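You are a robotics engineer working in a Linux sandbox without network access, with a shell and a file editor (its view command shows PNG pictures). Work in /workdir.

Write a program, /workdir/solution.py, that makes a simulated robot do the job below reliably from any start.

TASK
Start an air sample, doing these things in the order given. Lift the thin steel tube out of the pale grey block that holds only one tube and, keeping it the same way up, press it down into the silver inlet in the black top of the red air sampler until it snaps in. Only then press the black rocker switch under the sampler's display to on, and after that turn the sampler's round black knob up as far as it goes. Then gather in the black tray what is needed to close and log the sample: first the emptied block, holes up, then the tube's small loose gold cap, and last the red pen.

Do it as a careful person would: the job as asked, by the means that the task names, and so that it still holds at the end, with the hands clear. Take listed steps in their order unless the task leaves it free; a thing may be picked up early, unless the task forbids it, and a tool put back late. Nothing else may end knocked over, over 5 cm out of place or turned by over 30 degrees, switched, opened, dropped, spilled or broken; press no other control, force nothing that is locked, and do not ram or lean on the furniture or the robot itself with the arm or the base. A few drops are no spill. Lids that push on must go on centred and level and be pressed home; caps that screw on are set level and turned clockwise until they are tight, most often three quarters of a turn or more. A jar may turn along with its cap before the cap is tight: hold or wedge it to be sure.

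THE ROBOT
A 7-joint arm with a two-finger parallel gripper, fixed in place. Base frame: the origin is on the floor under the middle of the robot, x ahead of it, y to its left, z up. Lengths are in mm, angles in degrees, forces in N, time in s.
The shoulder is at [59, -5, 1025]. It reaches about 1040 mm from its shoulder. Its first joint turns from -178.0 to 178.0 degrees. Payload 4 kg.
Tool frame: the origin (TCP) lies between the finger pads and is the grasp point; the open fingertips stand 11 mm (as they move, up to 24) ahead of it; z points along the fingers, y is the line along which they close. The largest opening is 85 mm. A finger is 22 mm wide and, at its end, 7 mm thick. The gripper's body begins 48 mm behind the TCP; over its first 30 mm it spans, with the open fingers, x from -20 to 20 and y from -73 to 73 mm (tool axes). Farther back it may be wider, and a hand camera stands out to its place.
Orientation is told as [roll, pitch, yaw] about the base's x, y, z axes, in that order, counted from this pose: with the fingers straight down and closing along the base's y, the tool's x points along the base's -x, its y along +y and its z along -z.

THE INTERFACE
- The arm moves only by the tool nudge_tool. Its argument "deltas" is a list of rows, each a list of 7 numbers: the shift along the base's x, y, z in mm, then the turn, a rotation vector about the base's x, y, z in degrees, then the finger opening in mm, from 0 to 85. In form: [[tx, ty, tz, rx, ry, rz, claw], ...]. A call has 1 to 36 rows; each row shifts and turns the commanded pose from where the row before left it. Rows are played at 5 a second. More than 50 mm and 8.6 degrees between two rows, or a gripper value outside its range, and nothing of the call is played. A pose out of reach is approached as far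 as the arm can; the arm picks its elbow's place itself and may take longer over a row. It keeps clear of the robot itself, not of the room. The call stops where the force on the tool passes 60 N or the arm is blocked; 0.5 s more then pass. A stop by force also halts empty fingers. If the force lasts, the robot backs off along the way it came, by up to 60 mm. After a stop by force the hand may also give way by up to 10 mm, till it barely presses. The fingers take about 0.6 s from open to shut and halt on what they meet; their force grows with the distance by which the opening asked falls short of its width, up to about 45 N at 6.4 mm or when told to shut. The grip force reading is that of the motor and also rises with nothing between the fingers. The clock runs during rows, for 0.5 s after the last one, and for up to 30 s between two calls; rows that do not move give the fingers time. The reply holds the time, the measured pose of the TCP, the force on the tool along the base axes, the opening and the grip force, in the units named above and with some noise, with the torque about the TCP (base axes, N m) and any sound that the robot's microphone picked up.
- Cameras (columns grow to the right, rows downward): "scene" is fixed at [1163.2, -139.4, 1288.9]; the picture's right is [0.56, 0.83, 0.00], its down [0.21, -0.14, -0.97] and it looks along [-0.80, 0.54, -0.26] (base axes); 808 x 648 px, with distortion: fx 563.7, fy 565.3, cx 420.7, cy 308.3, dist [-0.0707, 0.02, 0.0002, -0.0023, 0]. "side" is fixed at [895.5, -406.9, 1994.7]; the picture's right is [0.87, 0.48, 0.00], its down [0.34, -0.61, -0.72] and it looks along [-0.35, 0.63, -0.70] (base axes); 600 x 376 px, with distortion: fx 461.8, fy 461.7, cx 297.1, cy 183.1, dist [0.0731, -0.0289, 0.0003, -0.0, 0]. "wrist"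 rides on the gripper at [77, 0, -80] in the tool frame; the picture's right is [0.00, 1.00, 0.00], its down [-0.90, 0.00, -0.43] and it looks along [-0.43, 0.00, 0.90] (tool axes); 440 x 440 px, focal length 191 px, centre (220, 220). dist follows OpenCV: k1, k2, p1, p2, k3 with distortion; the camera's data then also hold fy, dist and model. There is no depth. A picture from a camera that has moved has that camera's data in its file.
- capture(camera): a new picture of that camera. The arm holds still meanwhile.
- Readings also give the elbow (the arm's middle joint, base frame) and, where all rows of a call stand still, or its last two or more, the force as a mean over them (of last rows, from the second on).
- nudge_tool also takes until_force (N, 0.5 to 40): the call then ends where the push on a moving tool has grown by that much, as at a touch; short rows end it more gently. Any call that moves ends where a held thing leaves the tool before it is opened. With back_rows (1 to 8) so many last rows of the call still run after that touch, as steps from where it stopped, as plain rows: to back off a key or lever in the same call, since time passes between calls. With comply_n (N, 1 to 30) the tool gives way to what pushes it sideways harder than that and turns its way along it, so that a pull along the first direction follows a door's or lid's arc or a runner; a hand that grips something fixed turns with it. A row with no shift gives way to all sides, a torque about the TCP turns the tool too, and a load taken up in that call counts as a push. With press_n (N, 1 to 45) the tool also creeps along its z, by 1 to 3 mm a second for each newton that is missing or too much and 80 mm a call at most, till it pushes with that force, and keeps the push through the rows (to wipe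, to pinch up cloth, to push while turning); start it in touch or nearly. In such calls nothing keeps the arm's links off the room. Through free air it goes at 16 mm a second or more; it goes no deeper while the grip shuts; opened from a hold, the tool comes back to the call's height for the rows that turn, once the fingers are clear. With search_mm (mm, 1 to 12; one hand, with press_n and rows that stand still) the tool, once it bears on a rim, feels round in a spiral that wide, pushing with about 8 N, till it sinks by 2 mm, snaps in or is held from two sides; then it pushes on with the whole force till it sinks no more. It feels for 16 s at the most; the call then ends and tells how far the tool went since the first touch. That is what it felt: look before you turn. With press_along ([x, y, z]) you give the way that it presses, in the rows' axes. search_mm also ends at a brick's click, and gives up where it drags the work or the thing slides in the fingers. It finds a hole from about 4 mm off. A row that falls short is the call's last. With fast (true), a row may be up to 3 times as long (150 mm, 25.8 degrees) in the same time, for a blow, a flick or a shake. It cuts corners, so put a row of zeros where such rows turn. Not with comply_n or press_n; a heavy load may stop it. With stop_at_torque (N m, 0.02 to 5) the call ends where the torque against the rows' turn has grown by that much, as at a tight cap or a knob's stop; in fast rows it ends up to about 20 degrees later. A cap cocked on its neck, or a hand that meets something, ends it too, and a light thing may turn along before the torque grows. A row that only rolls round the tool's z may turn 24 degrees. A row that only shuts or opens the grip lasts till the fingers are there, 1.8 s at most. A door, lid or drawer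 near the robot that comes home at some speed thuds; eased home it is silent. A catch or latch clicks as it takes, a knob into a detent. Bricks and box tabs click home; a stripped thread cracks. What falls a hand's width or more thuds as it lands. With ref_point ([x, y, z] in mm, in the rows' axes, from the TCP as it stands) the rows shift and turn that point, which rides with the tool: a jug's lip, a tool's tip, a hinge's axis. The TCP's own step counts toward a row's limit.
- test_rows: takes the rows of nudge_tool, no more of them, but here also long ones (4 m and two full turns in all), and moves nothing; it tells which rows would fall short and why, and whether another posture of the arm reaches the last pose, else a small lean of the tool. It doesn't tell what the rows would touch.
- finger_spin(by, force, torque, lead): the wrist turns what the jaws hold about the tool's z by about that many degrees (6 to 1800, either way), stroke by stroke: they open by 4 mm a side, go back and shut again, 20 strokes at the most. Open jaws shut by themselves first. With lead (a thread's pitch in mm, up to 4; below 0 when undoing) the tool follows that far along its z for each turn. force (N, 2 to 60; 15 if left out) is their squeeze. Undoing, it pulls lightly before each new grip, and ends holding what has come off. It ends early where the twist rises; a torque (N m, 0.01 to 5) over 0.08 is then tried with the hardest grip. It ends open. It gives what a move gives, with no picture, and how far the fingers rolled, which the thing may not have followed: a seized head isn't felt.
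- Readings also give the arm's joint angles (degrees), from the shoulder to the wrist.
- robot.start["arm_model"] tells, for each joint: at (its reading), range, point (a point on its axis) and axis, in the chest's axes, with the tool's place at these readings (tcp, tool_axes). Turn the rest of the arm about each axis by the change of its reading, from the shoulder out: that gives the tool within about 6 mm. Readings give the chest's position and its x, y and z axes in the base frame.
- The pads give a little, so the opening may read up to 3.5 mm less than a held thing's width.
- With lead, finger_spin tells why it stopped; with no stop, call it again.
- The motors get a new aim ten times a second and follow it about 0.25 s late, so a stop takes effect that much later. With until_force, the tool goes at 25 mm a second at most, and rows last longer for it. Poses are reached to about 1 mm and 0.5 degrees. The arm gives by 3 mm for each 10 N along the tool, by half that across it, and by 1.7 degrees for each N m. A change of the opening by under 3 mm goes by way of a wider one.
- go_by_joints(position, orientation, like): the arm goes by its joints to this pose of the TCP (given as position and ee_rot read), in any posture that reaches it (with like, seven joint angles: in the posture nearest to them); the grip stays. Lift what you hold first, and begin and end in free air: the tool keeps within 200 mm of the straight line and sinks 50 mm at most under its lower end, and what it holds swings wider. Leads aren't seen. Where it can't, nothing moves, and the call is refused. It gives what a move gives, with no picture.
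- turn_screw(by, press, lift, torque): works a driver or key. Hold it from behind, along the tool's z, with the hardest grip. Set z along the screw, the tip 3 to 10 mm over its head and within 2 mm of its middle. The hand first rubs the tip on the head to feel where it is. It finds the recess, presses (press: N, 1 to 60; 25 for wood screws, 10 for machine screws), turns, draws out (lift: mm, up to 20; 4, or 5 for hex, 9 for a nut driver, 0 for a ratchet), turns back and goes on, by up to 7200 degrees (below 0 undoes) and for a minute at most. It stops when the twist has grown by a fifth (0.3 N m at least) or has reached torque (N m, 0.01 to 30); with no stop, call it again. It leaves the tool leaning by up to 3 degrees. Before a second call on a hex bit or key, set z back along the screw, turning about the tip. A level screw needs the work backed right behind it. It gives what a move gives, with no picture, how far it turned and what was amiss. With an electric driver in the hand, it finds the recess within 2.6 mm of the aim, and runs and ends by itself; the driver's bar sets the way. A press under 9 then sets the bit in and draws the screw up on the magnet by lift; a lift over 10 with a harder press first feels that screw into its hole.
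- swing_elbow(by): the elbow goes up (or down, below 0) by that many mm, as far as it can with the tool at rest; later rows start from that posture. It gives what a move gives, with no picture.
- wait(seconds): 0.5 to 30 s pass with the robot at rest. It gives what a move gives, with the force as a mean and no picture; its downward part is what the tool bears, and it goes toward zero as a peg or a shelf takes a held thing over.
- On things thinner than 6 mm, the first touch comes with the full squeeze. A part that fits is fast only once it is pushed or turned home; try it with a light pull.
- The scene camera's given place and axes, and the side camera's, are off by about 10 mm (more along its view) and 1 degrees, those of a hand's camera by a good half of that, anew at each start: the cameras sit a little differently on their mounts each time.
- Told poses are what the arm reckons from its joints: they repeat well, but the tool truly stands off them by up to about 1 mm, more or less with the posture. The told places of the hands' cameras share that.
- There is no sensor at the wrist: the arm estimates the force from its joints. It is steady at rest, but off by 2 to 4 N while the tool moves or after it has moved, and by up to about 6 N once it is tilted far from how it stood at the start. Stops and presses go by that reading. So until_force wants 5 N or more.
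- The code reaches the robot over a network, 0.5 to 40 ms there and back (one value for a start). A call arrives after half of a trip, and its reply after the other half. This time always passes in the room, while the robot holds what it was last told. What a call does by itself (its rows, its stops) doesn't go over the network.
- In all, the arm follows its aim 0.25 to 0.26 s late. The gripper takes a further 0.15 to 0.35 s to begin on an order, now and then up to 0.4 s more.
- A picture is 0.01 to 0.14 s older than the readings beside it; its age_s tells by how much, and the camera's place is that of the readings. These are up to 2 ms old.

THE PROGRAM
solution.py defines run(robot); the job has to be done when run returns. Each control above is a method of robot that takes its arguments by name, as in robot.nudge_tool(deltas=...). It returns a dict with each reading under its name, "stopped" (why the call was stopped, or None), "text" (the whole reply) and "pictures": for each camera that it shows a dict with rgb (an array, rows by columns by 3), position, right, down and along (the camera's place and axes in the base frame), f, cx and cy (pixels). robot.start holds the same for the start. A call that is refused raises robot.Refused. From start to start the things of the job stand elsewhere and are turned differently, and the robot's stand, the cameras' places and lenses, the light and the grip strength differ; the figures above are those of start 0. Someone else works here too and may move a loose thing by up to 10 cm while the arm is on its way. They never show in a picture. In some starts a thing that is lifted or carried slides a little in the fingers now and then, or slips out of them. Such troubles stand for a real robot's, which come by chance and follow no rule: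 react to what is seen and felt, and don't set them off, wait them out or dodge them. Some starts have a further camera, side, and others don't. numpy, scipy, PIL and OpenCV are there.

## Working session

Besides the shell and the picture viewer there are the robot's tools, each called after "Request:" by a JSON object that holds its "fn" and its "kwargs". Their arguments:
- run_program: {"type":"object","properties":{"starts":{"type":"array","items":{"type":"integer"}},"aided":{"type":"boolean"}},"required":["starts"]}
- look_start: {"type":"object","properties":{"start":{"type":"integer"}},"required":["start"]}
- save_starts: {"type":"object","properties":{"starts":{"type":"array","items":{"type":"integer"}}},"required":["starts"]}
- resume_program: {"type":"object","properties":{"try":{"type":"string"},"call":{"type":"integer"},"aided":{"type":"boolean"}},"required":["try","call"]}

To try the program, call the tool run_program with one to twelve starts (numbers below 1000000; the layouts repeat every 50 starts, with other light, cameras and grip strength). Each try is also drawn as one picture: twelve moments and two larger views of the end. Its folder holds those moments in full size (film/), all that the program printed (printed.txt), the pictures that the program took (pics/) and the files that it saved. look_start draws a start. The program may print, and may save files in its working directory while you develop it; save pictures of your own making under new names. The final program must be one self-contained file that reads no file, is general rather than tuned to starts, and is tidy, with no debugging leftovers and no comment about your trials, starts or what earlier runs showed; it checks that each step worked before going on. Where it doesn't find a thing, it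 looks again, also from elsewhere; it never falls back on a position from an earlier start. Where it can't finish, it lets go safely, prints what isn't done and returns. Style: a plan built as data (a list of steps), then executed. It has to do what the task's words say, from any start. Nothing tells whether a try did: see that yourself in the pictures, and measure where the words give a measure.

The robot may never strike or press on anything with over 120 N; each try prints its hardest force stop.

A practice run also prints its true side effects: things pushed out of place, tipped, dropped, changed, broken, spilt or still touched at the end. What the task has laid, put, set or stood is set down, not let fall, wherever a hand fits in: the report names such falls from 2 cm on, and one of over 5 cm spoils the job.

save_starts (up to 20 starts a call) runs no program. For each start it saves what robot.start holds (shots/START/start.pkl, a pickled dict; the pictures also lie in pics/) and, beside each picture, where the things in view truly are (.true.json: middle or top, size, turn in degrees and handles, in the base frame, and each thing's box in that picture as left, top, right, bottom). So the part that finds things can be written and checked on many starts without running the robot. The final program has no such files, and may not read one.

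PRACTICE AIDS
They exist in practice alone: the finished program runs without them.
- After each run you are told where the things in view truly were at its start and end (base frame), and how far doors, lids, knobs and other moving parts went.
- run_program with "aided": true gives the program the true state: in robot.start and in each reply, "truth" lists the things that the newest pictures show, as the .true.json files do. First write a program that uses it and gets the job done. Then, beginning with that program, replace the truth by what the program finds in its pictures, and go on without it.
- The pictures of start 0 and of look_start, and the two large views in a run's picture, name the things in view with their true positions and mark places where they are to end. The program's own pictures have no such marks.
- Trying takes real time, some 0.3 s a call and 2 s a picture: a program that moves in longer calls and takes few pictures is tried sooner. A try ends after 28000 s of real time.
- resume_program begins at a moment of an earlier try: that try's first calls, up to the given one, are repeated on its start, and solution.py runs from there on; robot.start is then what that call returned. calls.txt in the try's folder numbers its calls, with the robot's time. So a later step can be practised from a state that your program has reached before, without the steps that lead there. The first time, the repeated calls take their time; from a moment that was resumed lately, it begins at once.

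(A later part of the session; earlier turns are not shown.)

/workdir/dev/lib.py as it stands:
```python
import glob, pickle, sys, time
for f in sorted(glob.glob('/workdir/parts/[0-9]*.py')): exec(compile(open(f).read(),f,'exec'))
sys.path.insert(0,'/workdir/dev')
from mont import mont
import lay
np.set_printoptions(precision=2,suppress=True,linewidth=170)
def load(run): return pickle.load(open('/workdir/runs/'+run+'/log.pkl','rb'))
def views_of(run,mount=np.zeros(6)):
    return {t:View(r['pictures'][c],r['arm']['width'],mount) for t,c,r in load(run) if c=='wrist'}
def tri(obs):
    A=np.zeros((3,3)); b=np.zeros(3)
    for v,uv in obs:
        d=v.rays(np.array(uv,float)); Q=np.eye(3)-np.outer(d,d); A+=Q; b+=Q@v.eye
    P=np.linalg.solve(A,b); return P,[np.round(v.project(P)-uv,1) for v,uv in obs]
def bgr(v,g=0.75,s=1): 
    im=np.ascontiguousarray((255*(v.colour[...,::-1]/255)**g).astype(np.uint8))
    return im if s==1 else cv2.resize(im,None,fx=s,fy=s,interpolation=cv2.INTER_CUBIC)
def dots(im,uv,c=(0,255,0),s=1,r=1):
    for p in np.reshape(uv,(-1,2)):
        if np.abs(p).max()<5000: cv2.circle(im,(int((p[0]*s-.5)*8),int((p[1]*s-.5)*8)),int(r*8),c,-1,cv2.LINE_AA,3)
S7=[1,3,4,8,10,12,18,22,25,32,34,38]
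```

```bash
cd /workdir; ls; cat build.sh; wc -l parts/*; grep -n "tube_contrast\|held_tube_evidence\|tube_in_block\|settle_doubts\|def doubt\|LANDMARK" parts/*
```

```text
build.sh
dev
parts
pics
runs
shots
solution.py
start0
#!/bin/bash
cd /workdir; cat parts/[0-9]*.py > solution.py
[ "$1" = final ] || cat dev/devtail.py >> solution.py
python -m pyflakes solution.py 2>/dev/null; python -c "import ast;ast.parse(open('solution.py').read())"; wc -l solution.py
   25 parts/00_head.py
  140 parts/10_geo.py
  161 parts/20_cam.py
  274 parts/30_find.py
  140 parts/40_room.py
  195 parts/50_arm.py
  328 parts/60_ways.py
  510 parts/70_job.py
 1773 total
parts/30_find.py:138:def tube_contrast(views, foot, up=Z):
parts/30_find.py:142:def held_tube_evidence(views, block):
parts/30_find.py:146:    return max(min(sorted(tube_contrast([view], foot, up) for view in views)[-2:]) for up in ups)
parts/30_find.py:219:LANDMARKS = {
parts/30_find.py:221:    "block": lambda views, pose: tube_contrast(views, place(TUBE_FOOT, pose)),
parts/30_find.py:224:    "standing tube": lambda views, pose: sorted([0, *(tube_contrast([view], pose[:3]) for view in views)])[-2] - 0.1,
parts/30_find.py:237:    shape, landmark, wide = SHAPES[name], LANDMARKS.get(name), span > 50
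parts/70_job.py:80:    def doubt(self, *names):
parts/70_job.py:83:    def settle_doubts(self):
parts/70_job.py:88:            elif not self.tube_in_block(self.search("block", self.things["block"])):
parts/70_job.py:92:    def tube_in_block(self, views):
parts/70_job.py:93:        return tube_contrast(views, place(TUBE_FOOT, self.things["block"])) > 0.15
parts/70_job.py:238:        if name == "block" and not self.tube_in_block([view]):
parts/70_job.py:283:        self.settle_doubts()
parts/70_job.py:310:        self.settle_doubts()
parts/70_job.py:346:            self.settle_doubts()
parts/70_job.py:395:        if not self.snapped() or not any(tube_contrast([view], place(INLET, sampler)) > 0.15 for view in views):
parts/70_job.py:490:            job.settle_doubts()
```

```bash
cd /workdir; cat parts/70_job.py
```

```text
# ---------------------------------------------------------------- the job

BENCH_MIDDLE, BENCH_SPAN = np.array([400.0, 220.0, BENCH]), 680
# The heights of the things on top of which a small thing may come to rest.
PERCHES = {"block": 30.0, "sampler": SAMPLER_HEIGHT}
# The guises of each thing that is carried; those that may come to rest propped on one end, and at what pitches.
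FAMILIES = [BLOCKS, STRAY_TUBES, ["cap"], ["pen"]]
PROPPED, PITCHES = ("block", "lying tube", "pen"), (0, 7, 20, 32, 44)
# How the tube is tried until it snaps in, in case it sits askew in the hand: (shift along the fingers, across them, lean).
INLET_TRIES = [(0, 0, 0), (-3.5, 0, 0), (3.5, 0, 0), (0, 0, 8), (0, 0, -8), *itertools.product((2, -2), (3.3, -3.3), [0]),
               *[(sign * along, 0, sign * lean)
                 for along, lean in ((7, 0), (4.5, 8), (-4.5, 8), (9, 8), (13, 12), (17, 15)) for sign in (1, -1)]]


class Job:
    """The steps of the job. Each one checks its own result and raises Trouble if that is not as it should be."""

    def __init__(self, robot):
        self.robot, self.room = robot, Room()
        self.things, self.homes, self.arm = self.room.things, self.room.homes, Arm(robot, self.room)
        self.mount = None
        self.doubted = {}  # things that have to be found anew, with the place round which to look
        self.starts = []  # where the ways began that the hand has taken
        self.load, self.way_back = None, []  # what the hand carries, and the poses that lead back to its place

    # Seeing

    def look(self):
        self.arm.note(self.robot.wait(seconds=0.5))
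        picture = self.robot.capture(camera="wrist")["pictures"]["wrist"]
        return View(picture, self.arm.width, np.zeros(6) if self.mount is None else self.mount)

    def views_from(self, poses):
        return (self.look() for pose in poses if self.arm.go(pose))

    def sight(self, views, name, near, span):
        """Note where the views show a thing, and tell whether they do. Once lifted, it may lie any way, or on another."""
        family = next((family for family in FAMILIES if name in family and (name in STRAY_TUBES or family[0] in self.homes)), None)
        guises, places = family or [name], [(at_height(near, BENCH), span, PITCHES if family and span < BENCH_SPAN else [0])]
        if family and name not in BLOCKS:
            places += [(self.things[other][:3] + Z * height, 100, [0]) for other, height in PERCHES.items() if other in self.things]
        for centre, radius, pitches in places:
            poses = {guise: spot(views, guise, centre, radius, self.things.get("tray"), pitches if guise in PROPPED else [0])
                     for guise in guises}
            merits = {guise: merit(*fit(views, SHAPES[guise], pose)) for guise, pose in poses.items() if pose is not None}
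            if merits:
                guise = max(merits, key=merits.get)
                self.forget(*guises)
                self.things[guise] = poses[guise]
                if guise in STRAY_TUBES:
                    self.room.absent = {"tube", "seated tube"}
                return True
        return False

    def forget(self, *names):
        for name in names:
            self.things.pop(name, None)

    def survey(self, names):
        """Look over the whole bench for things, and from further places for those that do not show."""
        views = []
        for poses in SURVEYS:
            views += self.views_from(poses)
            if len(views) > 2:
                self.mount = calibrate(views) if self.mount is None else self.mount
                names = [name for name in names if not self.sight(views, name, BENCH_MIDDLE, BENCH_SPAN)]
            if not names:
                return views
        raise Trouble("not found: " + ", ".join(names))

    def search(self, name, near):
        """Find a thing anew, round a place or else anywhere on the bench. Return the views of it."""
        views = []
        for view in self.views_from(lookouts(name, near) + lookouts("inlet", self.things["sampler"]) * (name in STRAY_TUBES)):
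            views.append(view)
            if len(views) > 1 and self.sight(views[-3:], name, near, 160):
                return views
        return self.survey([name])

    def doubt(self, *names):
        self.doubted.update({name: self.things[name] for name in names})

    def settle_doubts(self):
        """Find the things again that may no longer be where they were."""
        for name, near in list(self.doubted.items()):
            if name != "tube":
                self.search(name, near)
            elif not self.tube_in_block(self.search("block", self.things["block"])):
                self.search("standing tube", near)
            del self.doubted[name]

    def tube_in_block(self, views):
        return tube_contrast(views, place(TUBE_FOOT, self.things["block"])) > 0.15

    def snapped(self):
        """Whether the tube has been heard to snap in, and not to pop out since."""
        return [sound for sound in self.arm.sounds if sound in ("snap", "pop")][-1:] == ["snap"]

    def shows(self, view, name, span):
        """Whether a close view shows a thing within span of where it should be; its pose is then renewed."""
        last = self.things[name]
        pose = spot([view], name, last, span, self.things["tray"])
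        if pose is None or np.linalg.norm(pose[:2] - last[:2]) > 1.5 * span:
            return False
        pose[3] = last[3] + wrap(pose[3] - last[3], SHAPES[name].period)
        if abs(pose[3] - last[3]) > 30 or name == "pen" and nib_evidence([view], pose) < -0.4:
            return False
        self.things[name] = pose
        return True

    def confirm(self, name, span=12):
        """Look whether a thing is still where it was, and return the view."""
        view = self.look()
        if not self.shows(view, name, span):
            self.doubt(name)
            raise Trouble(f"the {name} is not where it was")
        return view

    def confirm_face(self):
        last = self.things["sampler"]
        pose, share, matched = fit([self.look()], SHAPES["face"], last, UPRIGHT)
        if share < SHAPES["face"].share or matched < 7 or np.abs(pose - last).max() > 8:
            self.doubt("sampler")
            raise Trouble("the sampler is not where it was")
        self.things["sampler"] = (pose + last) / 2

    def measure_inlet(self):
        views, sampler = [], self.things["sampler"]
        for view in self.views_from(lookouts("inlet", sampler)):
            views.append(view)
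            inlet = spot(views, "inlet", sampler, 14) if len(views) > 1 else None
            if inlet is not None:
                self.things["sampler"] = posed(inlet[:3], sampler[3])
                return
        self.doubt("sampler")
        raise Trouble("the inlet is not where it was")

    # Handling

    def approach(self, name, way_of, choices):
        """Go to the start of the first way to a thing that is open and has not just been tried twice. Return its choice."""
        for choice in choices:
            way = way_of(self.things, *choice)
            if sum(np.linalg.norm(way.start.at - at) < 12 for at in self.starts[-2:]) < 2 and self.arm.go(*way):
                self.starts.append(way.start.at)
                self.arm.grip(way.stretches[0].opening)
                return choice
        self.starts.clear()
        self.doubt(name)
        raise NoWay(f"no way to the {name} is open to the arm")

    def stretches(self, way_of, choice):
        """The poses of each stretch of a way, for the things as they have just been seen."""
        stretches = way_of(self.things, *choice).stretches
        if not self.arm.can(stretches):
            raise Trouble("the way is no longer open")
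        return [stretch.poses for stretch in stretches]

    def reach_in(self, name, poses):
        if self.arm.move(*poses, step=5, until_force=9):
            self.doubt(name)
            raise Trouble("the hand met something")
        if name == "lying tube":  # so thin that the fingertips have to rest on the surface
            self.arm.grip(12)
            self.arm.move(poses[-1].shifted(-Z * 6), step=1, until_force=5)

    def seize(self, name, width, opening=0):
        if abs(self.arm.grip(opening) - width) > min(4.5, width / 2):
            self.doubt(name)
            raise Trouble(f"the fingers halted at {self.arm.width:.0f} mm, not at {width:.0f}")

    def carry(self, name, lift, onward):
        """Lift what the hand holds and take it through further poses, noting the way back."""
        self.load = name
        for poses, step in ((lift, 10), (onward, 30)):
            self.way_back[:0] = [*poses[-2::-1], self.arm.told]
            self.arm.move(*poses, step=step)
            if self.arm.width < 2:
                raise Trouble(f"the {name} slipped out")
        self.way_back.insert(0, self.arm.told)

    def release(self):
        self.load, self.way_back = None, []
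        self.arm.grip(self.arm.width + 14)

    def lower(self, pose):
        """Lower what the hand holds, and tell whether it has come to rest."""
        return self.arm.move(pose.shifted(-Z * 20), step=2.5, until_force=6)

    def let_go(self):
        """Put back what the hand holds, open it and draw it away."""
        arm = self.arm
        if self.load and not (self.load in TUBES and self.snapped()):
            held, (*back, grasp) = arm.grip(0) > 2, self.way_back
            self.doubted[self.load] = posed(at_height((grasp if held else arm.tool).at, BENCH))
            if held and not arm.move(*back, grasp.shifted(Z * 35), step=25, until_force=15):
                self.lower(grasp)
        if self.load or arm.opening < arm.width - 1:
            self.release()
        for away in (arm.told.backed(70), arm.told.backed(30), arm.told.shifted(Z * 60)):
            if self.room.hand_gaps(arm.told, Stretch((), arm.opening)) < TRANSIT and arm.can([Stretch([away], arm.opening, 0)]):
                arm.move(away, step=12)

    def drag(self, name):
        """Draw a thing away from what keeps the fingers from it."""
        arm = self.arm
        choice = self.approach(name, drag_way, drag_choices(self.room, name))
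        self.confirm(name)
        (touch,), (drawn,), leave = self.stretches(drag_way, choice)
        self.reach_in(name, [touch.backed(10)])
        arm.move(touch.shifted(-Z * 8), step=1, until_force=5)
        arm.move(Tool(at_height(drawn.at, arm.tool.at[2] - 1.5), drawn.axes), step=4)
        arm.move(*leave, step=12)

    def fetch(self, name, way_of, choices):
        """Pick a thing up and carry it. Return the choice that was taken, the pose of release and the way out."""
        try:
            choice = self.approach(name, way_of, choices)
        except NoWay:
            self.drag(name)
            raise Trouble(f"the {name} had to be drawn clear") from None
        self.confirm(name)
        grasp, lift, onward, (release,), leave = self.stretches(way_of, choice)
        self.reach_in(name, grasp)
        if name not in ("cap", "lying tube"):
            self.confirm(name, 6)
        self.seize(name, ITEMS[name].width)
        self.homes.setdefault(name, self.things[name])
        self.carry(name, lift, onward)
        return choice, release, leave

    def fetch_tube(self):
        """Take the tube from its block, or from where it has fallen, to the inlet. Return the seat and the way out."""
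        name = next(name for name in (*STRAY_TUBES, "block") if name in self.things)
        way_of, choices = (lying_tube_way, LYING_TUBE_CHOICES) if name == "lying tube" else (tube_way, TUBE_CHOICES)
        choice = self.approach(name, way_of, choices)
        view = self.confirm(name)
        if name == "block" and not self.tube_in_block([view]):
            self.doubted["tube"] = self.things["block"]
            raise Trouble("the tube is not in the block")
        grasp, lift, onward, (seat,), leave = self.stretches(way_of, choice)
        self.reach_in(name, grasp)
        self.seize(name, TUBE_WIDTH)
        self.carry("tube" if name == "block" else name, lift, onward)
        return seat, leave

    def press_in(self, seat, leave):
        """Press the held tube down, on and round the inlet's middle, until it snaps in; then leave it."""
        arm, inlet, aside = self.arm, place(INLET, self.things["sampler"]), seat.axes[:, 1]
        self.room.absent.discard("seated tube")
        for along, across, lean in INLET_TRIES:
            goal = seat.turned(aside, lean, inlet).shifted(np.cross(aside, -Z) * along + aside * across)
            height = np.clip(arm.told.at[2], seat.at[2], seat.at[2] + 18) + 12
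            if not self.snapped() and arm.width > 2:
                arm.move(*[Tool(at_height(tool.at, height), tool.axes) for tool in (arm.told, goal)])
                arm.move(goal.shifted(-Z * 14), step=1.5, until_force=7)
        if not self.snapped():
            raise Trouble("the tube did not snap in")
        self.release()
        arm.move(*leave, step=15)

    def in_tray(self, name):
        return name in self.things and lies_in(self.things["tray"], name, self.things[name])

    def lay_in_tray(self, name, choices):
        arm = self.arm
        gathered = ["tray", *filter(self.in_tray, ITEMS)]
        choice, release, leave = self.fetch(name, gather_way, choices)
        if arm.move(release.shifted(Z * 24), step=5, until_force=8):
            self.doubt(*gathered)
            raise Trouble(f"the {name} met something above the tray")
        if not self.lower(release):
            raise Trouble(f"the {name} found nothing to rest on")
        self.release()
        self.things[name] = in_slot(self.things["tray"], name, *choice[2:4])
        arm.move(*leave, step=15)
        view = self.look()
        _, share, matched = fit([view], SHAPES["tray"], self.things["tray"])
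        if share < 0.5 or matched < 10:
            self.doubt(*gathered)
        if not self.shows(view, name, 25):
            self.doubt(name)
        self.settle_doubts()
        if not self.in_tray(name):
            raise Trouble(f"the {name} is not in the tray")

    def would_reach(self, name, pose, way_of, choices):
        """Whether one of the ways would be open with a thing at another pose."""
        room = self.room.having(name, pose)
        return any(True for choice in choices for _ in self.arm.postures_for(room, *way_of(room.things, *choice)))

    def shift_tube(self):
        """If the tube can't be raised to the inlet as it lies, lay it in the tray, turned so that it can."""
        name = "lying tube"

        def raisable(pose):
            return self.would_reach(name, pose, lying_tube_way, LYING_TUBE_CHOICES)

        if name in self.things and not raisable(self.things[name]):
            tray = self.things["tray"]
            places = [slot for slot in itertools.product(ITEMS[name].slots, (0, 180)) if raisable(in_slot(tray, name, *slot))]
            self.lay_in_tray(name, [choice for choice in gather_choices(self.room, name) if choice[2:4] in places])

    def set_block_down(self, name, way_of, choices):
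        _, release, leave = self.fetch(name, way_of, choices)
        self.arm.move(release, step=3, until_force=6)
        self.doubted["block"] = posed(release.at)
        self.release()
        self.arm.move(*leave, step=8)
        self.settle_doubts()

    def right_block(self):
        """If the block has tumbled, turn it holes up again; at its old place there is room for that."""
        _, tipped, upturned = BLOCKS

        def flippable(pose):
            return self.would_reach(upturned, pose, flip_way, FLIP_CHOICES)

        def yaws_at(home, across):
            return sorted(home[3] + np.arange(0, 360, 20),
                          key=lambda yaw: abs(wrap(yaw - home[3], 180)) + abs(wrap(yaw - across - outward(home))) / 2)

        if upturned in self.things and not flippable(self.things[upturned]):
            home = self.homes["block"]
            yaws = [yaw for yaw in yaws_at(home, 0) if flippable(posed(home[:3], yaw))]
            self.set_block_down(upturned, home_way, home_choices(self.room, upturned, home, yaws))
        if upturned in self.things:
            self.set_block_down(upturned, flip_way, FLIP_CHOICES)
        if tipped in self.things:
            home = self.homes["block"]
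            self.set_block_down(tipped, roll_way, home_choices(self.room, tipped, home, yaws_at(home, 90)))
        if "block" not in self.things:
            raise Trouble("the block does not lie holes up")

    def workable(self, swing):
        """Whether rocker and knob would be within reach with the sampler turned by an angle."""
        needs = [(rocker_way, [choice for choice in ROCKER_CHOICES if choice[2] == 10]),
                 (knob_way, [choice for choice in KNOB_CHOICES if choice[2:] == (38, 0)])]
        return all(self.would_reach("sampler", swung(self.things["sampler"], swing), *need) for need in needs)

    def turn_sampler(self, yaw):
        """Turn the sampler on the spot, by the nut of its inlet."""
        arm = self.arm
        for _ in range(6):
            self.doubt("sampler")
            self.settle_doubts()
            sampler = self.things["sampler"]
            if abs(wrap(yaw - sampler[3])) < 10:
                return
            choice = self.approach("sampler", nut_way, nut_choices(sampler, wrap(yaw - sampler[3]), self.homes["sampler"]))
            (over, grasp), walk, _ = self.stretches(nut_way, choice)
            self.reach_in("sampler", [over])
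            arm.move(grasp.shifted(-Z * 7), step=1.5, until_force=6)
            level = Z * (arm.tool.at[2] + 0.7 - grasp.at[2])
            arm.move(grasp.shifted(level))
            try:
                self.seize("sampler", NUT_WIDTH, NUT_WIDTH - 7.5)
                arm.move(*[pose.shifted(level) for pose in walk], step=3, angle=2.5)
            finally:
                arm.grip(36)
                turned = swung(sampler, twist(grasp.axes, arm.told.axes)[2])
                self.things["sampler"] = turned + posed(flat(arm.told.at - place(local(grasp.at, sampler), turned)))
                self.doubt("sampler")
                arm.move(*off_nut(arm.told, choice[-1]), step=10)
        raise Trouble("the sampler does not turn")

    # The steps

    def find_things(self):
        tool = self.arm.told
        if self.mount is None:
            self.arm.move(Tool(at_height(SHOULDER + heading(outward(tool.at)) * 310, 1140), tool.axes))
        self.survey([name for name in ("sampler", "tray", "block", "cap", "pen") if name not in self.things])
        self.homes["sampler"] = self.things["sampler"]
        self.arm.grip(40)

    def expose_controls(self):
        swings = (swing for swing in sorted(range(-120, 121, 12), key=abs) if self.workable(swing - 6) and self.workable(swing + 6))
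        swing = next(swings, None)
        if swing is None:
            raise Trouble("the sampler's controls are out of reach")
        if swing:
            self.turn_sampler(self.things["sampler"][3] + swing + 15 * np.sign(swing))

    def seat_tube(self):
        arm = self.arm
        if "snap" not in arm.sounds:
            self.shift_tube()
            self.measure_inlet()
            self.press_in(*self.fetch_tube())
        self.room.absent = {"tube"}
        self.forget(*STRAY_TUBES)
        sampler = self.things["sampler"]
        views = itertools.chain([self.look()], self.views_from(lookouts("inlet", sampler)))
        if not self.snapped() or not any(tube_contrast([view], place(INLET, sampler)) > 0.15 for view in views):
            arm.sounds.clear()
            self.doubted["tube"] = sampler
            raise Trouble("the tube does not stand in the inlet")

    def switch_on(self):
        arm = self.arm
        choice = self.approach("sampler", rocker_way, ROCKER_CHOICES)
        self.confirm_face()
        start, ((near,), (pressed,), _) = arm.told, self.stretches(rocker_way, choice)
        self.reach_in("sampler", [near])
        heard, inward = len(arm.sounds), unit(pressed.at - near.at)
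        for depth in np.arange(0, 10, 1.5):
            if arm.move(pressed.shifted(inward * depth), step=1.5, until_force=9) or "click" in arm.sounds[heard:]:
                break
        clicked = "click" in arm.sounds[heard:]  # a click on the way back is that of the rocker falling back to off
        arm.move(near, start, step=12)
        if not clicked:
            raise Trouble("the switch did not click over")

    def turn_knob(self):
        arm = self.arm
        choice = self.approach("sampler", knob_way, KNOB_CHOICES)
        self.confirm_face()
        start, (azimuth, tilt, stroke, _) = arm.told, choice
        way_in, _ = self.stretches(knob_way, choice)
        self.reach_in("sampler", way_in)
        expected = -np.inf
        for _ in range(14):
            pointer = pointer_angle(self.look(), self.things["sampler"])
            if pointer is None:
                raise Trouble("the knob's pointer does not show")
            if KNOB_TRAVEL - 8 < pointer < expected - 5:
                arm.move(*way_in[-2::-1], start, step=12)
                return
            angle = min(stroke, max(KNOB_TRAVEL - pointer, 0) + 12)
            arc = [knob_grip(self.things, azimuth - part, tilt) for part in np.linspace(0, angle, int(angle / 5) + 2)]
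            self.seize("sampler", KNOB_WIDTH, KNOB_WIDTH - 3)
            arm.move(*arc[1:], angle=5.1)
            arm.grip(48)
            arm.move(*arc[-2::-1], angle=5.1)
            expected = pointer + angle
        raise Trouble("the knob did not reach its stop")

    def restore_sampler(self):
        def askew():
            return abs(wrap(self.things["sampler"][3] - self.homes["sampler"][3]))

        try:
            if askew() > 10:
                self.turn_sampler(self.homes["sampler"][3])
        except NoWay:
            if askew() > 24:
                raise

    def gather(self, name):
        self.right_block()
        try:
            self.lay_in_tray(name, gather_choices(self.room, name))
        except NoWay:
            if not self.in_tray(name):
                raise
            print(f"The {name} has fallen into the tray, where the fingers can't get at it.")

    def keep_tube_seated(self):
        if not self.snapped():
            self.seat_tube()

    def withdraw(self):
        if not any(self.arm.go(pose) for pose in SURVEYS[0][:3]):
            raise Trouble("no way is open to the arm")


Step = namedtuple("Step", "title action arguments", defaults=[()])
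ATTEMPTS = 12
PLAN = [
    Step("find the things", Job.find_things),
    Step("bring the sampler's controls within reach", Job.expose_controls),
    Step("press the tube into the inlet", Job.seat_tube),
    Step("press the switch to on", Job.switch_on),
    Step("turn the knob up", Job.turn_knob),
    Step("turn the sampler back as it stood", Job.restore_sampler),
    Step("make sure that the tube is still seated", Job.keep_tube_seated),
    Step("put the block in the tray", Job.gather, ["block"]),
    Step("put the cap in the tray", Job.gather, ["cap"]),
    Step("put the pen in the tray", Job.gather, ["pen"]),
    Step("make sure that the tube has stayed seated", Job.keep_tube_seated),
    Step("take the hand clear", Job.withdraw),
]


def perform(job, step):
    """Do a step, letting go and starting it anew after any trouble. Tell whether it got done."""
    for _ in range(ATTEMPTS):
        try:
            job.settle_doubts()
            step.action(job, *step.arguments)
            return True
        except (Trouble, job.robot.Refused) as trouble:
            print(f"{step.title}: {trouble}")
        for _ in range(3):
            try:
                job.let_go()
                break
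            except (Trouble, job.robot.Refused) as trouble:
                print(f"letting go: {trouble}")
    return False


def run(robot):
    job = Job(robot)
    for number, step in enumerate(PLAN):
        if not perform(job, step):
            print("Not done: " + "; ".join(left.title for left in PLAN[number:]))
            return
    print("The job is done.")
```

```bash
cd /workdir; cat parts/30_find.py
```

```text
# ---------------------------------------------------------------- the things, and finding them

BENCH = 852.0
SAMPLER_HALF, SAMPLER_HEIGHT = np.array([99.2, 69.7]), 340.0
INLET = np.array([0.0, 0.0, 346.0])
DISPLAY = np.array([0.0, -70.3, 234.0])
ROCKER = np.array([-50.0, -69.7, 174.0])
KNOB = np.array([40.5, -69.7, 174.0])
FACE = turn(X, 90)
KNOB_WIDTH, KNOB_HEIGHT, KNOB_TRAVEL = 34.0, 17.3, 180.0
HOLES = np.array([-42.0, 0.0, 42.0])
TRAY_HALF, TRAY_FLOOR = (127.5, 92.7), 4.0
TUBE_LENGTH, TUBE_WIDTH, NUT_WIDTH = 95.0, 6.0, 16.5
TUBE_FOOT = np.array([HOLES[0], 0.0, 6.0])

# edges: rows of (point, along, toward the bright side, side from which it shows) in the thing's frame;
# channel and contrast: the picture in which they show, and how strongly; share: how many of them have to match;
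# cell, step and period: the grid of places and turns that is scanned.
Shape = namedtuple("Shape", "edges channel contrast share cell step period")


def edges_of(corners, spacing, margin=0.12, bright=1, seen_from=0, lean=0.0):
    """Edges of a level polygon, bright inside (1) or outside (-1), seen from within (-1), without (1) or above (0)."""
    point, along, inward = np.moveaxis(outline(corners, spacing, margin), 1, 0)
    return np.stack([point, along, bright * (inward + lean * Z), -seen_from * inward + (seen_from == 0) * Z], 1)


def silhouette(half_y, height):
    """The far upper and the near lower edges of the block."""
    return np.vstack([edges_of(rectangle(65, half_y, height), 14, seen_from=-1), edges_of(rectangle(65, half_y, 0), 28, seen_from=1)])


def red_band():
    """The lower and the upper edges of the sampler's red case."""
    return np.vstack([edges_of(rectangle(*SAMPLER_HALF, z), 20, 0.18, bright, 1, 3.0) for z, bright in ((127.5, 1), (291.7, -1))])


HOLE_EDGES = np.vstack([edges_of(rectangle(6.3, 6.3, 30, x), 9, 0.35, -1) for x in HOLES])
DISPLAY_EDGES = edges_of(rectangle(64.5, 20.5, 0), 8, bright=-1) @ FACE.T + np.outer([1, 0, 0, 0], DISPLAY)
TRAY_EDGES = np.vstack([edges_of(rectangle(*TRAY_HALF, 50), 25, 0.2, -1, -1), edges_of(rectangle(126.5, 91.5, 0), 25, 0.2, -1, 1)])
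SHAPES = {
    "sampler": Shape(red_band(), "redness", 0.7, 0.65, 8, 7.5, 180),
    "face": Shape(np.vstack([red_band(), DISPLAY_EDGES]), "redness", 0.7, 0.65, 4, 7.5, 360),
    "inlet": Shape(edges_of(hexagon(NUT_WIDTH, INLET[2]), 5, 0.3), "grey", 0.6, 0.78, 2, 15, 60),
    "block": Shape(np.vstack([silhouette(21, 30), HOLE_EDGES]), "grey", 0.5, 0.8, 4, 6, 180),
    "tipped block": Shape(silhouette(15, 42), "grey", 0.5, 0.8, 4, 6, 180),
    "upturned block": Shape(silhouette(21, 30), "grey", 0.5, 0.85, 4, 6, 180),
    "cap": Shape(edges_of(hexagon(12, 12), 5, 0.3), "goldness", 0.35, 0.74, 3, 30, 60),
    "glaring cap": Shape(edges_of(hexagon(12, 12), 5, 0.3), "grey", 0.8, 0.74, 2, 15, 60),
    "pen": Shape(edges_of(rectangle(40.9, 4.9, 6), 9, 0.2), "redness", 0.4, 0.79, 3, 6, 180),
    "standing tube": Shape(edges_of(hexagon(11, 9), 5, 0.3), "goldness", 0.25, 0.65, 3, 30, 60),
    "lying tube": Shape(edges_of(rectangle(TUBE_LENGTH / 2, 2.2, 5), 9, 0.2), "grey", 0.4, 0.75, 3, 4, 180),
    "tray": Shape(TRAY_EDGES, "grey", 0.4, 0.73, 8, 6, 180),
}


def scan(views, shape, centre, span, count, pitch):
    """The poses within span of a centre, resting on its level, at which the shape's edges stand out most in the views."""
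    edges, base = shape.edges @ turn(Y, pitch).T, centre[2] + shape.edges[:, 0, 0].max() * np.sin(np.radians(pitch))
    half, rim = int(span / shape.cell), int(np.linalg.norm(edges[:, 0, :2], axis=1).max() / shape.cell) + 3
    steps = np.arange(-half - rim, half + rim + 1) * shape.cell
    grid = np.stack(np.meshgrid(steps + centre[0], steps + centre[1], [base], indexing="ij"), -1)[:, :, 0]
    yaws, heights = np.arange(0, 360 if pitch else shape.period, shape.step), np.round(edges[:, 0, 2])
    total, number = np.zeros((2, len(yaws), 2 * half + 1, 2 * half + 1), np.float32)

    def window(level, offset):
        i, j = np.round(offset[:2] / shape.cell).astype(int) + rim
        return level[i:i + 2 * half + 1, j:j + 2 * half + 1]

    for view, z in itertools.product(views, np.unique(heights)):
        pixels = view.project(grid + Z * z)
        level, shown = sample(getattr(view, shape.channel), pixels), view.shows(pixels)
        scale = (sample(view.grey, pixels) + 6) * np.float32(shape.contrast / 2)
        to_eye = (view.eye - window(grid, 0 * Z)).astype(np.float32)
        for k, turned in enumerate(edges[heights == z] @ turn(Z, -yaws)[:, None]):
            for point, _, bright, facing in turned:
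                light, dark = point + np.outer([1, -1], unit(flat(bright))) * shape.cell
                seen = window(shown, light) & window(shown, dark)
                if facing[2] < 0.7:
                    seen &= to_eye @ facing.astype(np.float32) > point @ facing
                rise = (window(level, light) - window(level, dark)) / (window(scale, light) + window(scale, dark))
                total[k] += np.clip(rise, -1, 1) * seen
                number[k] += seen
    total /= number + 0.3 * len(edges)
    for _ in range(count):
        k, i, j = np.unravel_index(np.argmax(total), total.shape)
        yield posed(grid[i + rim, j + rim], yaws[k], pitch)
        total[:, max(i - rim // 2, 0):i + rim // 2 + 1, max(j - rim // 2, 0):j + rim // 2 + 1] = -np.inf


# Which figures of a pose a fit may change.
ON_LEVEL, UPRIGHT, ANYHOW = np.array([[1, 1, 0, 1, 0, 0], [1, 1, 1, 1, 0, 0], [1, 1, 1, 1, 1, 1]], bool)


def fit(views, shape, first, free=ON_LEVEL):
    """Draw a pose onto the edges in the views. Returns it, the share of its edges that match, and their number."""
    figures, stiffness = np.eye(6)[free], np.array([0.02, 0.02, 0.1, 0.01, 0.1, 0.1])[free]
    change = np.zeros(len(figures))
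    for reach in [2.5 * shape.cell] * int(free.all()) + [1.3 * shape.cell, 0.6 * shape.cell, 0]:
        traced, wanted = [], 0
        for view in views:
            edges = placed_edges(shape.edges, first + change @ figures)
            per_mm = view.focal / np.linalg.norm(view.eye - edges[:, 0].mean(0))
            pixels, normal, peak = view.trace(getattr(view, shape.channel), edges, max(1.5, round(reach * per_mm)))
            seen = view.shows(pixels) & (np.sum(unit(view.eye - edges[:, 0]) * edges[:, 3], 1) > 0.02)
            found = seen & (peak > 0.15 * shape.contrast * (sample(view.grey, pixels) + 6))
            traced.append((view, shape.edges[found, 0], pixels[found], normal[found] / max(per_mm, 1)))
            wanted += seen.sum()

        def errors(guess):
            return np.concatenate([np.sum((view.project(place(points, first + guess @ figures)) - pixels) * normal, 1)
                                   for view, points, pixels, normal in traced] + [guess * stiffness])

        result = least_squares(errors, change, loss="cauchy", f_scale=0.5 + reach / 8)
        change = result.x
    matched = np.sum(np.abs(result.fun[:-len(change)]) < 1.5)
    return first + change @ figures, matched / max(wanted, 1), matched


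def merit(pose, share, matched):
    """How well a fit tells where a thing is; a level pose is the likelier."""
    return matched * share ** 2 * (0.75 if leans(pose) else 1)


def rod_contrast(views, start, end, radius):
    """How strongly a thin rod between two points stands out from what lies on both sides of it."""
    line, contrasts = np.linspace(start, end, 15), []
    for view in views:
        aside = np.cross(unit(start - view.eye), unit(end - start))
        pixels = view.project(line[:, None] + np.outer([-2.3, 2.3, -0.7, -0.35, 0, 0.35, 0.7], unit(aside) * radius))
        level = np.log(sample(view.grey, pixels[view.shows(pixels).all(1)]) + 6)
        if len(level) > 7 and np.linalg.norm(aside) > 0.25:
            sides, rod = level[:, :2], level[:, 2:]
            contrasts.append(np.median(np.maximum(rod.max(1) - sides.max(1), sides.min(1) - rod.min(1))))
    return np.mean(contrasts) if contrasts else 0.0


def tube_contrast(views, foot, up=Z):
    return rod_contrast(views, foot + up * 30, foot + up * 92, 3.2)


def held_tube_evidence(views, block):
    """How clearly the two best views show the tube in the block's hole, in which it may lean."""
    foot = place(TUBE_FOOT, block)
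    ups = [Z + heading(side) * lean for lean, step in ((0, 360), (0.09, 60), (0.18, 30)) for side in range(0, 360, step)]
    return max(min(sorted(tube_contrast([view], foot, up) for view in views)[-2:]) for up in ups)


def nib_evidence(views, pose):
    """Above 0 where the views show the pen's dark grip and bright nib ahead of its red part, below 0 where behind it."""
    return sum(side * rod_contrast(views, *place([[side * start, 0, 5], [side * end, 0, 5]], pose), radius)
               for side in (1, -1) for start, end, radius in ((52, 68, 5), (76, 88, 3.5)))


def shows_red(view, pixels):
    return sample(view.redness, pixels) > 0.4 * (sample(view.grey, pixels) + 6)


def display_evidence(views, sampler):
    """Above 0 where the views show a display on the sampler's face or plain red on its back, below 0 where the reverse."""
    evidence = 0.0
    for view, (pose, sign) in itertools.product(views, [(sampler, 1), (swung(sampler, 180), -1)]):
        points = place(DISPLAY + np.outer(np.linspace(-50, 50, 11), X), pose)
        pixels, squareness = view.project(points), unit(view.eye - points[5]) @ heading(pose[3] - 90)
        evidence += sign * max(squareness, 0) * np.mean((1 - 2 * shows_red(view, pixels)) * view.shows(pixels))
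    return evidence


def width_evidence(views, sampler):
    """How often the red in the views ends, to the left and to the right, where the sampler's case does."""
    corners, evidence = place(rectangle(*SAMPLER_HALF - 24, 150), sampler), 0
    for view, side in itertools.product(views, (90, -90)):
        aside = heading(bearing(sampler[:3] - view.eye) + side)
        corner = corners[np.argmax(unit(flat(corners - view.eye)) @ aside)]
        pixels = view.project(corner + np.outer([10, 38], aside))
        evidence += view.shows(pixels).all() * shows_red(view, pixels) @ [1, -1]
    return evidence


def crosswise(sampler, along, across):
    """The sampler turned by a right angle, and shifted (by -1, 0 or 1 each way) so that a side or a corner keeps its place."""
    return swung(sampler, 90) + posed(turn(Z, sampler[3]) @ [along, across, 0] * (SAMPLER_HALF @ [1, -1]))


def squared_up(views, first):
    """The best fit of the sampler near a first one, which may have taken an end of it for a long side."""
    shape = SHAPES["sampler"]
    fits = [first] + [fit(views, shape, crosswise(first[0], *corner)) for corner in itertools.product((1, -1), repeat=2)]
    best = max(fits, key=lambda found: merit(*found))
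    rival = fit(views, shape, crosswise(best[0], 0, -np.sign(local(views[0].eye, best[0])[1])))
    return rival if width_evidence(views, rival[0]) > width_evidence(views, best[0]) + 1 else best


def tint(views, channel, pose, *points):
    """How strongly the views show a colour at any of some points of a thing."""
    pixels = [(view, view.project(place(points, pose))) for view in views]
    return max(np.max(sample(getattr(view, channel), at) / (sample(view.grey, at) + 6) * view.shows(at)) for view, at in pixels)


def lying_tube_evidence(views, pose):
    """Above 0 where the views show a rod whose rear end is gold and that is nowhere red."""
    return min(tint(views, "goldness", pose, [-41, 0, 7]) - 0.18, 0.4 - tint(views, "redness", pose, [-15, 0, 7], [15, 0, 7], [40, 0, 7]))


def hole_evidence(views, pose, middle, normal):
    """Above 0 where the views show holes, dark or bright, in a face of the block, below 0 where they show it plain."""
    spots = [middle + X * (hole + x) + np.cross(normal, X) * y for hole in HOLES for x in (-4, 0, 4) for y in (-4, 0, 4)]
    points = place(np.array(spots)[:, None] + np.outer([0, 13, -13], X), pose)
    evidence = 0.0
    for view in views:
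        pixels, squareness = view.project(points), unit(view.eye - place(middle, pose)) @ attitude(pose) @ normal
        if squareness > 0.22 and view.shows(pixels).all():
            unevenness = np.abs(np.log(sample(view.grey, pixels) + 6) @ [2, -1, -1]).mean()
            evidence += squareness * min(unevenness - 0.12, 0.2)
    return evidence


# For things whose outline is the same when turned round: the evidence that a pose is the right way round.
LANDMARKS = {
    "sampler": lambda views, pose: display_evidence(views, pose) - 0.12,
    "block": lambda views, pose: tube_contrast(views, place(TUBE_FOOT, pose)),
    "pen": nib_evidence,
    "glaring cap": lambda views, pose: tint(views, "goldness", pose, Z * 12) - 0.15,
    "standing tube": lambda views, pose: sorted([0, *(tube_contrast([view], pose[:3]) for view in views)])[-2] - 0.1,
    "lying tube": lying_tube_evidence,
    "tipped block": lambda views, pose: hole_evidence(views, pose, [0, -15, 21], -Y) - hole_evidence(views, pose, [0, 15, 21], Y),
    "upturned block": lambda views, pose: -hole_evidence(views, pose, [0, 0, 30], Z),
}
BLOCKS = ("block", "tipped block", "upturned block")
STRAY_TUBES = ("lying tube", "standing tube")
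# Shapes that are easily mistaken; in a wide search they count only where their landmark shows.
VAGUE = ("sampler", *STRAY_TUBES, *BLOCKS[1:], "glaring cap")


def spot(views, name, near, span, tray=None, pitches=(0,)):
    """The pose of a thing that the views show within span of a place, resting on its level or in the tray, or None."""
    shape, landmark, wide = SHAPES[name], LANDMARKS.get(name), span > 50
    fits, enough = [], len(shape.edges) * (1.2 if wide and name in STRAY_TUBES else 0.35)
    overhanging = name == "lying tube" and near[2] > BENCH + 20  # and so partly seen against a pale ground
    for pitch in pitches:
        for first in [near] if leans(near) else scan(views, shape, near, span, 4 if wide else 1, pitch):
            if tray is not None and name != "tray" and not leans(first) and first[2] < BENCH + 2 * TRAY_FLOOR:
                first[2] = BENCH + TRAY_FLOOR * np.all(np.abs(local(first[:3], tray)[:2]) < TRAY_HALF)
            fits.append(fit(views, shape, first, ANYHOW if pitch else UPRIGHT if name == "inlet" else ON_LEVEL))
    fits.sort(key=lambda found: -merit(*found))
    if name == "sampler":
        fits = [squared_up(views, fits[0])]
    for pose, share, matched in fits:
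        if share > shape.share - 0.1 * (len(views) == 1) - 0.3 * overhanging and matched > enough:
            if landmark:
                pose = max(pose, swung(pose, 180), key=lambda turned: landmark(views, turned))
            if not (wide and name in VAGUE) or landmark(views, pose) > 0.02:
                return pose
    if name != "cap":
        return None
    centre, radius = (near, span) if span < 200 else (at_height(fits[0][0], BENCH), 60)
    return spot(views, "glaring cap", centre, radius, tray)


def pointer_angle(view, sampler):
    """How far the white pointer on the knob is turned clockwise from straight up, or None if it does not show."""
    steps = np.arange(-17, 17.1, 0.25)
    spots = np.array([[x, y, KNOB_HEIGHT] for x in steps for y in steps if np.hypot(x, y) < 17])
    pixels = view.project(place(spots @ FACE.T + KNOB, sampler))
    pale = (sample(view.colour.min(2), pixels) - sample(np.maximum(view.redness, 0), pixels)) * view.shows(pixels)
    weights = np.maximum(pale - (pale.max() + np.median(pale)) / 2, 0)
    middle = np.average(spots[:, :2], 0, weights + 1e-9)
    spreads, directions = np.linalg.eigh(np.cov(spots[:, :2].T, aweights=weights + 1e-9))
    along = directions[:, 1] * np.sign(directions[:, 1] @ middle)
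    if spreads[1] < 4 * spreads[0] or along @ middle < 3:
        return None
    return wrap(-bearing(along)) + 90
```

```bash
cd /workdir; cat dev/t100.py; cat dev/r.py; cat dev/ed.py; cat dev/devtail.py; ls runs | tail -30
```

```text
exec(open('/workdir/dev/r.py').read())
import re,os
runs=[os.path.basename(r) for r in sorted(glob.glob('/workdir/runs/04[4589]_*')+glob.glob('/workdir/runs/052_*')+glob.glob('/workdir/runs/040_*')+glob.glob('/workdir/runs/03[89]_*'))]
for run in runs[int(sys.argv[1])::2]:
    tr=open(f'/workdir/runs/{run}/trace.txt').read()
    V=run_views(run)
    n0=len(re.findall('picture',tr.split('== bring')[0]))
    b=np.r_[eval(re.search(r' block=(\[[^]]*\])',tr).group(1))]
    S=V[:min(n0,6)]
    print(f'S {run} {held_tube_evidence(S,b):.2f} {held_tube_evidence(S,swung(b,180)):.2f}',flush=True)
    # lookouts of the block
    m=re.search(r'-- tube_way.*\n(?:.*\n)*?\d+ picture (\d+)',tr); k0=int(m.group(1))
    for a in range(n0,min(len(V)-1,60)):
        va,vb=V[a],V[a+1]
        def target(v):
            z=v.tool_axes[:,2]; return v.tcp+z*230
        if np.linalg.norm(target(va)-target(vb))<8 and abs(target(va)[2]-852)<12 and np.linalg.norm(va.tcp-vb.tcp)>60:
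            p=spot([va,vb],'block',at_height(target(va),852),160)
            if p is not None:
                e=sorted(held_tube_evidence([va,vb],q) for q in (p,swung(p,180))); o=max(tube_contrast([va,vb],place(TUBE_FOOT,q)) for q in (p,swung(p,180)))
                print(f'L {run} {a} {"before" if a<k0 else "after"} {e[1]:.2f} {e[0]:.2f} old {o:.2f}',flush=True)
exec(open('/workdir/dev/lib.py').read())
def run_views(run):
    start,calls=pickle.load(open(f'/workdir/runs/{run}/calls.pkl','rb'))
    def views(mount):
        out=[]
        for i,(n,k,r) in enumerate(calls):
            if n=='wait': w=r['width']
            if n=='capture': out.append(View(r['pictures']['wrist'],w,mount)); out[-1].call=i+1
        return out
    import os
    f=f'/workdir/runs/{run}/mount.npy'
    if not os.path.exists(f): np.save(f,calibrate(views(np.zeros(6))[:6]))
    return views(np.load(f))
def show(V,ks,cols=4,s=1,g=0.7,overlay=None,crop=None):
    ims=[]
    for k in ks:
        im=bgr(V[k],g,s)
        for name,pose in (overlay or []): dots(im,V[k].project(place(SHAPES[name].edges[:,0],np.array(pose,float))),(0,255,0),s,1)
        if crop: im=im[int(crop[1]*s):int(crop[3]*s),int(crop[0]*s):int(crop[2]*s)]
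        ims.append(im)
    mont(ims,cols,'/workdir/dev/a.png',labels=list(ks))
def sub(path, old, new):
    path='/workdir/parts/'+path; s=open(path).read(); assert s.count(old)==1,(path,old[:60],s.count(old)); open(path,'w').write(s.replace(old,new))
def between(path, a, b, new):
    path='/workdir/parts/'+path; s=open(path).read(); i=s.index(a); j=s.index(b,i+1) if b else len(s); open(path,'w').write(s[:i]+new+s[j:])


# ---- development only
import pickle, time as _time, traceback
_run = run
class _Recorder:
    def __init__(s, robot):
        s.r = robot; s.start = robot.start; s.Refused = robot.Refused; s.calls = []; s.f = open('trace.txt', 'w'); s.pics = 0
    def __getattr__(s, name):
        def call(**k):
            try: rep = getattr(s.r, name)(**k)
            except s.Refused as e:
                s.calls.append((name, k, str(e))); s.f.write(f'{len(s.calls)} {name} REFUSED {e}\n'); raise
            s.calls.append((name, k, dict(rep)))
            if name == 'capture': s.f.write(f'{len(s.calls)} picture {s.pics}\n'); s.pics += 1
            elif name == 'test_rows':
                if 'fall short' in rep['text']: s.f.write(f'{len(s.calls)} test_rows {rep["text"][:200]!r}\n')
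            elif name != 'wait':
                h = [l for l in rep['text'].splitlines() if l.startswith('heard')]
                s.f.write(f'{len(s.calls)} {name[:5]} {len(k.get("deltas", []))} t={rep["t"]} p={rep["position"]} F={rep["ft_force"]} T={rep["torque"]} w={rep["width"]} q={np.round(rep["joint angles"]).astype(int).tolist()} {h or ""} {(rep["stopped"] or "")[:110]}\n')
            return rep
        return call
def run(robot):
    rec = _Recorder(robot)
    global print, perform, note
    def note(*a): rec.f.write('... ' + ' '.join(str(round(x, 2)) if isinstance(x, float) else str(x) for x in a) + '\n')
    _print, _perform, _approach = print, perform, Job.approach
    def print(*a): rec.f.write('>>> ' + ' '.join(map(str, a)) + '\n'); _print(*a)
    def perform(job, step):
        rec.f.write(f'== {step.title}\n'); ok = _perform(job, step)
        rec.f.write('   ' + ' '.join(f'{k}={np.round(v, 1).tolist()}' for k, v in job.things.items() if k != 'robot') + '\n'); return ok
    def approach(job, name, way_of, choices):
        c = _approach(job, name, way_of, choices); rec.f.write(f'-- {way_of.__name__} {c}\n'); return c
    Job.approach = approach
    try: _run(rec)
    except Exception: print(traceback.format_exc()[-900:])
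    finally:
        rec.f.close(); pickle.dump((dict(rec.start), rec.calls), open('calls.pkl', 'wb')); print, perform, Job.approach = _print, _perform, _approach
049_start279
049_start281
049_start288
049_start289
050_start40
050_start41
050_start42
050_start43
050_start44
050_start45
050_start46
050_start47
050_start48
050_start49
051_start31
051_start39
051_start45
051_start48
052_start148
052_start198
052_start90
052_start91
052_start92
052_start93
052_start94
052_start95
052_start96
052_start97
052_start98
052_start99
```

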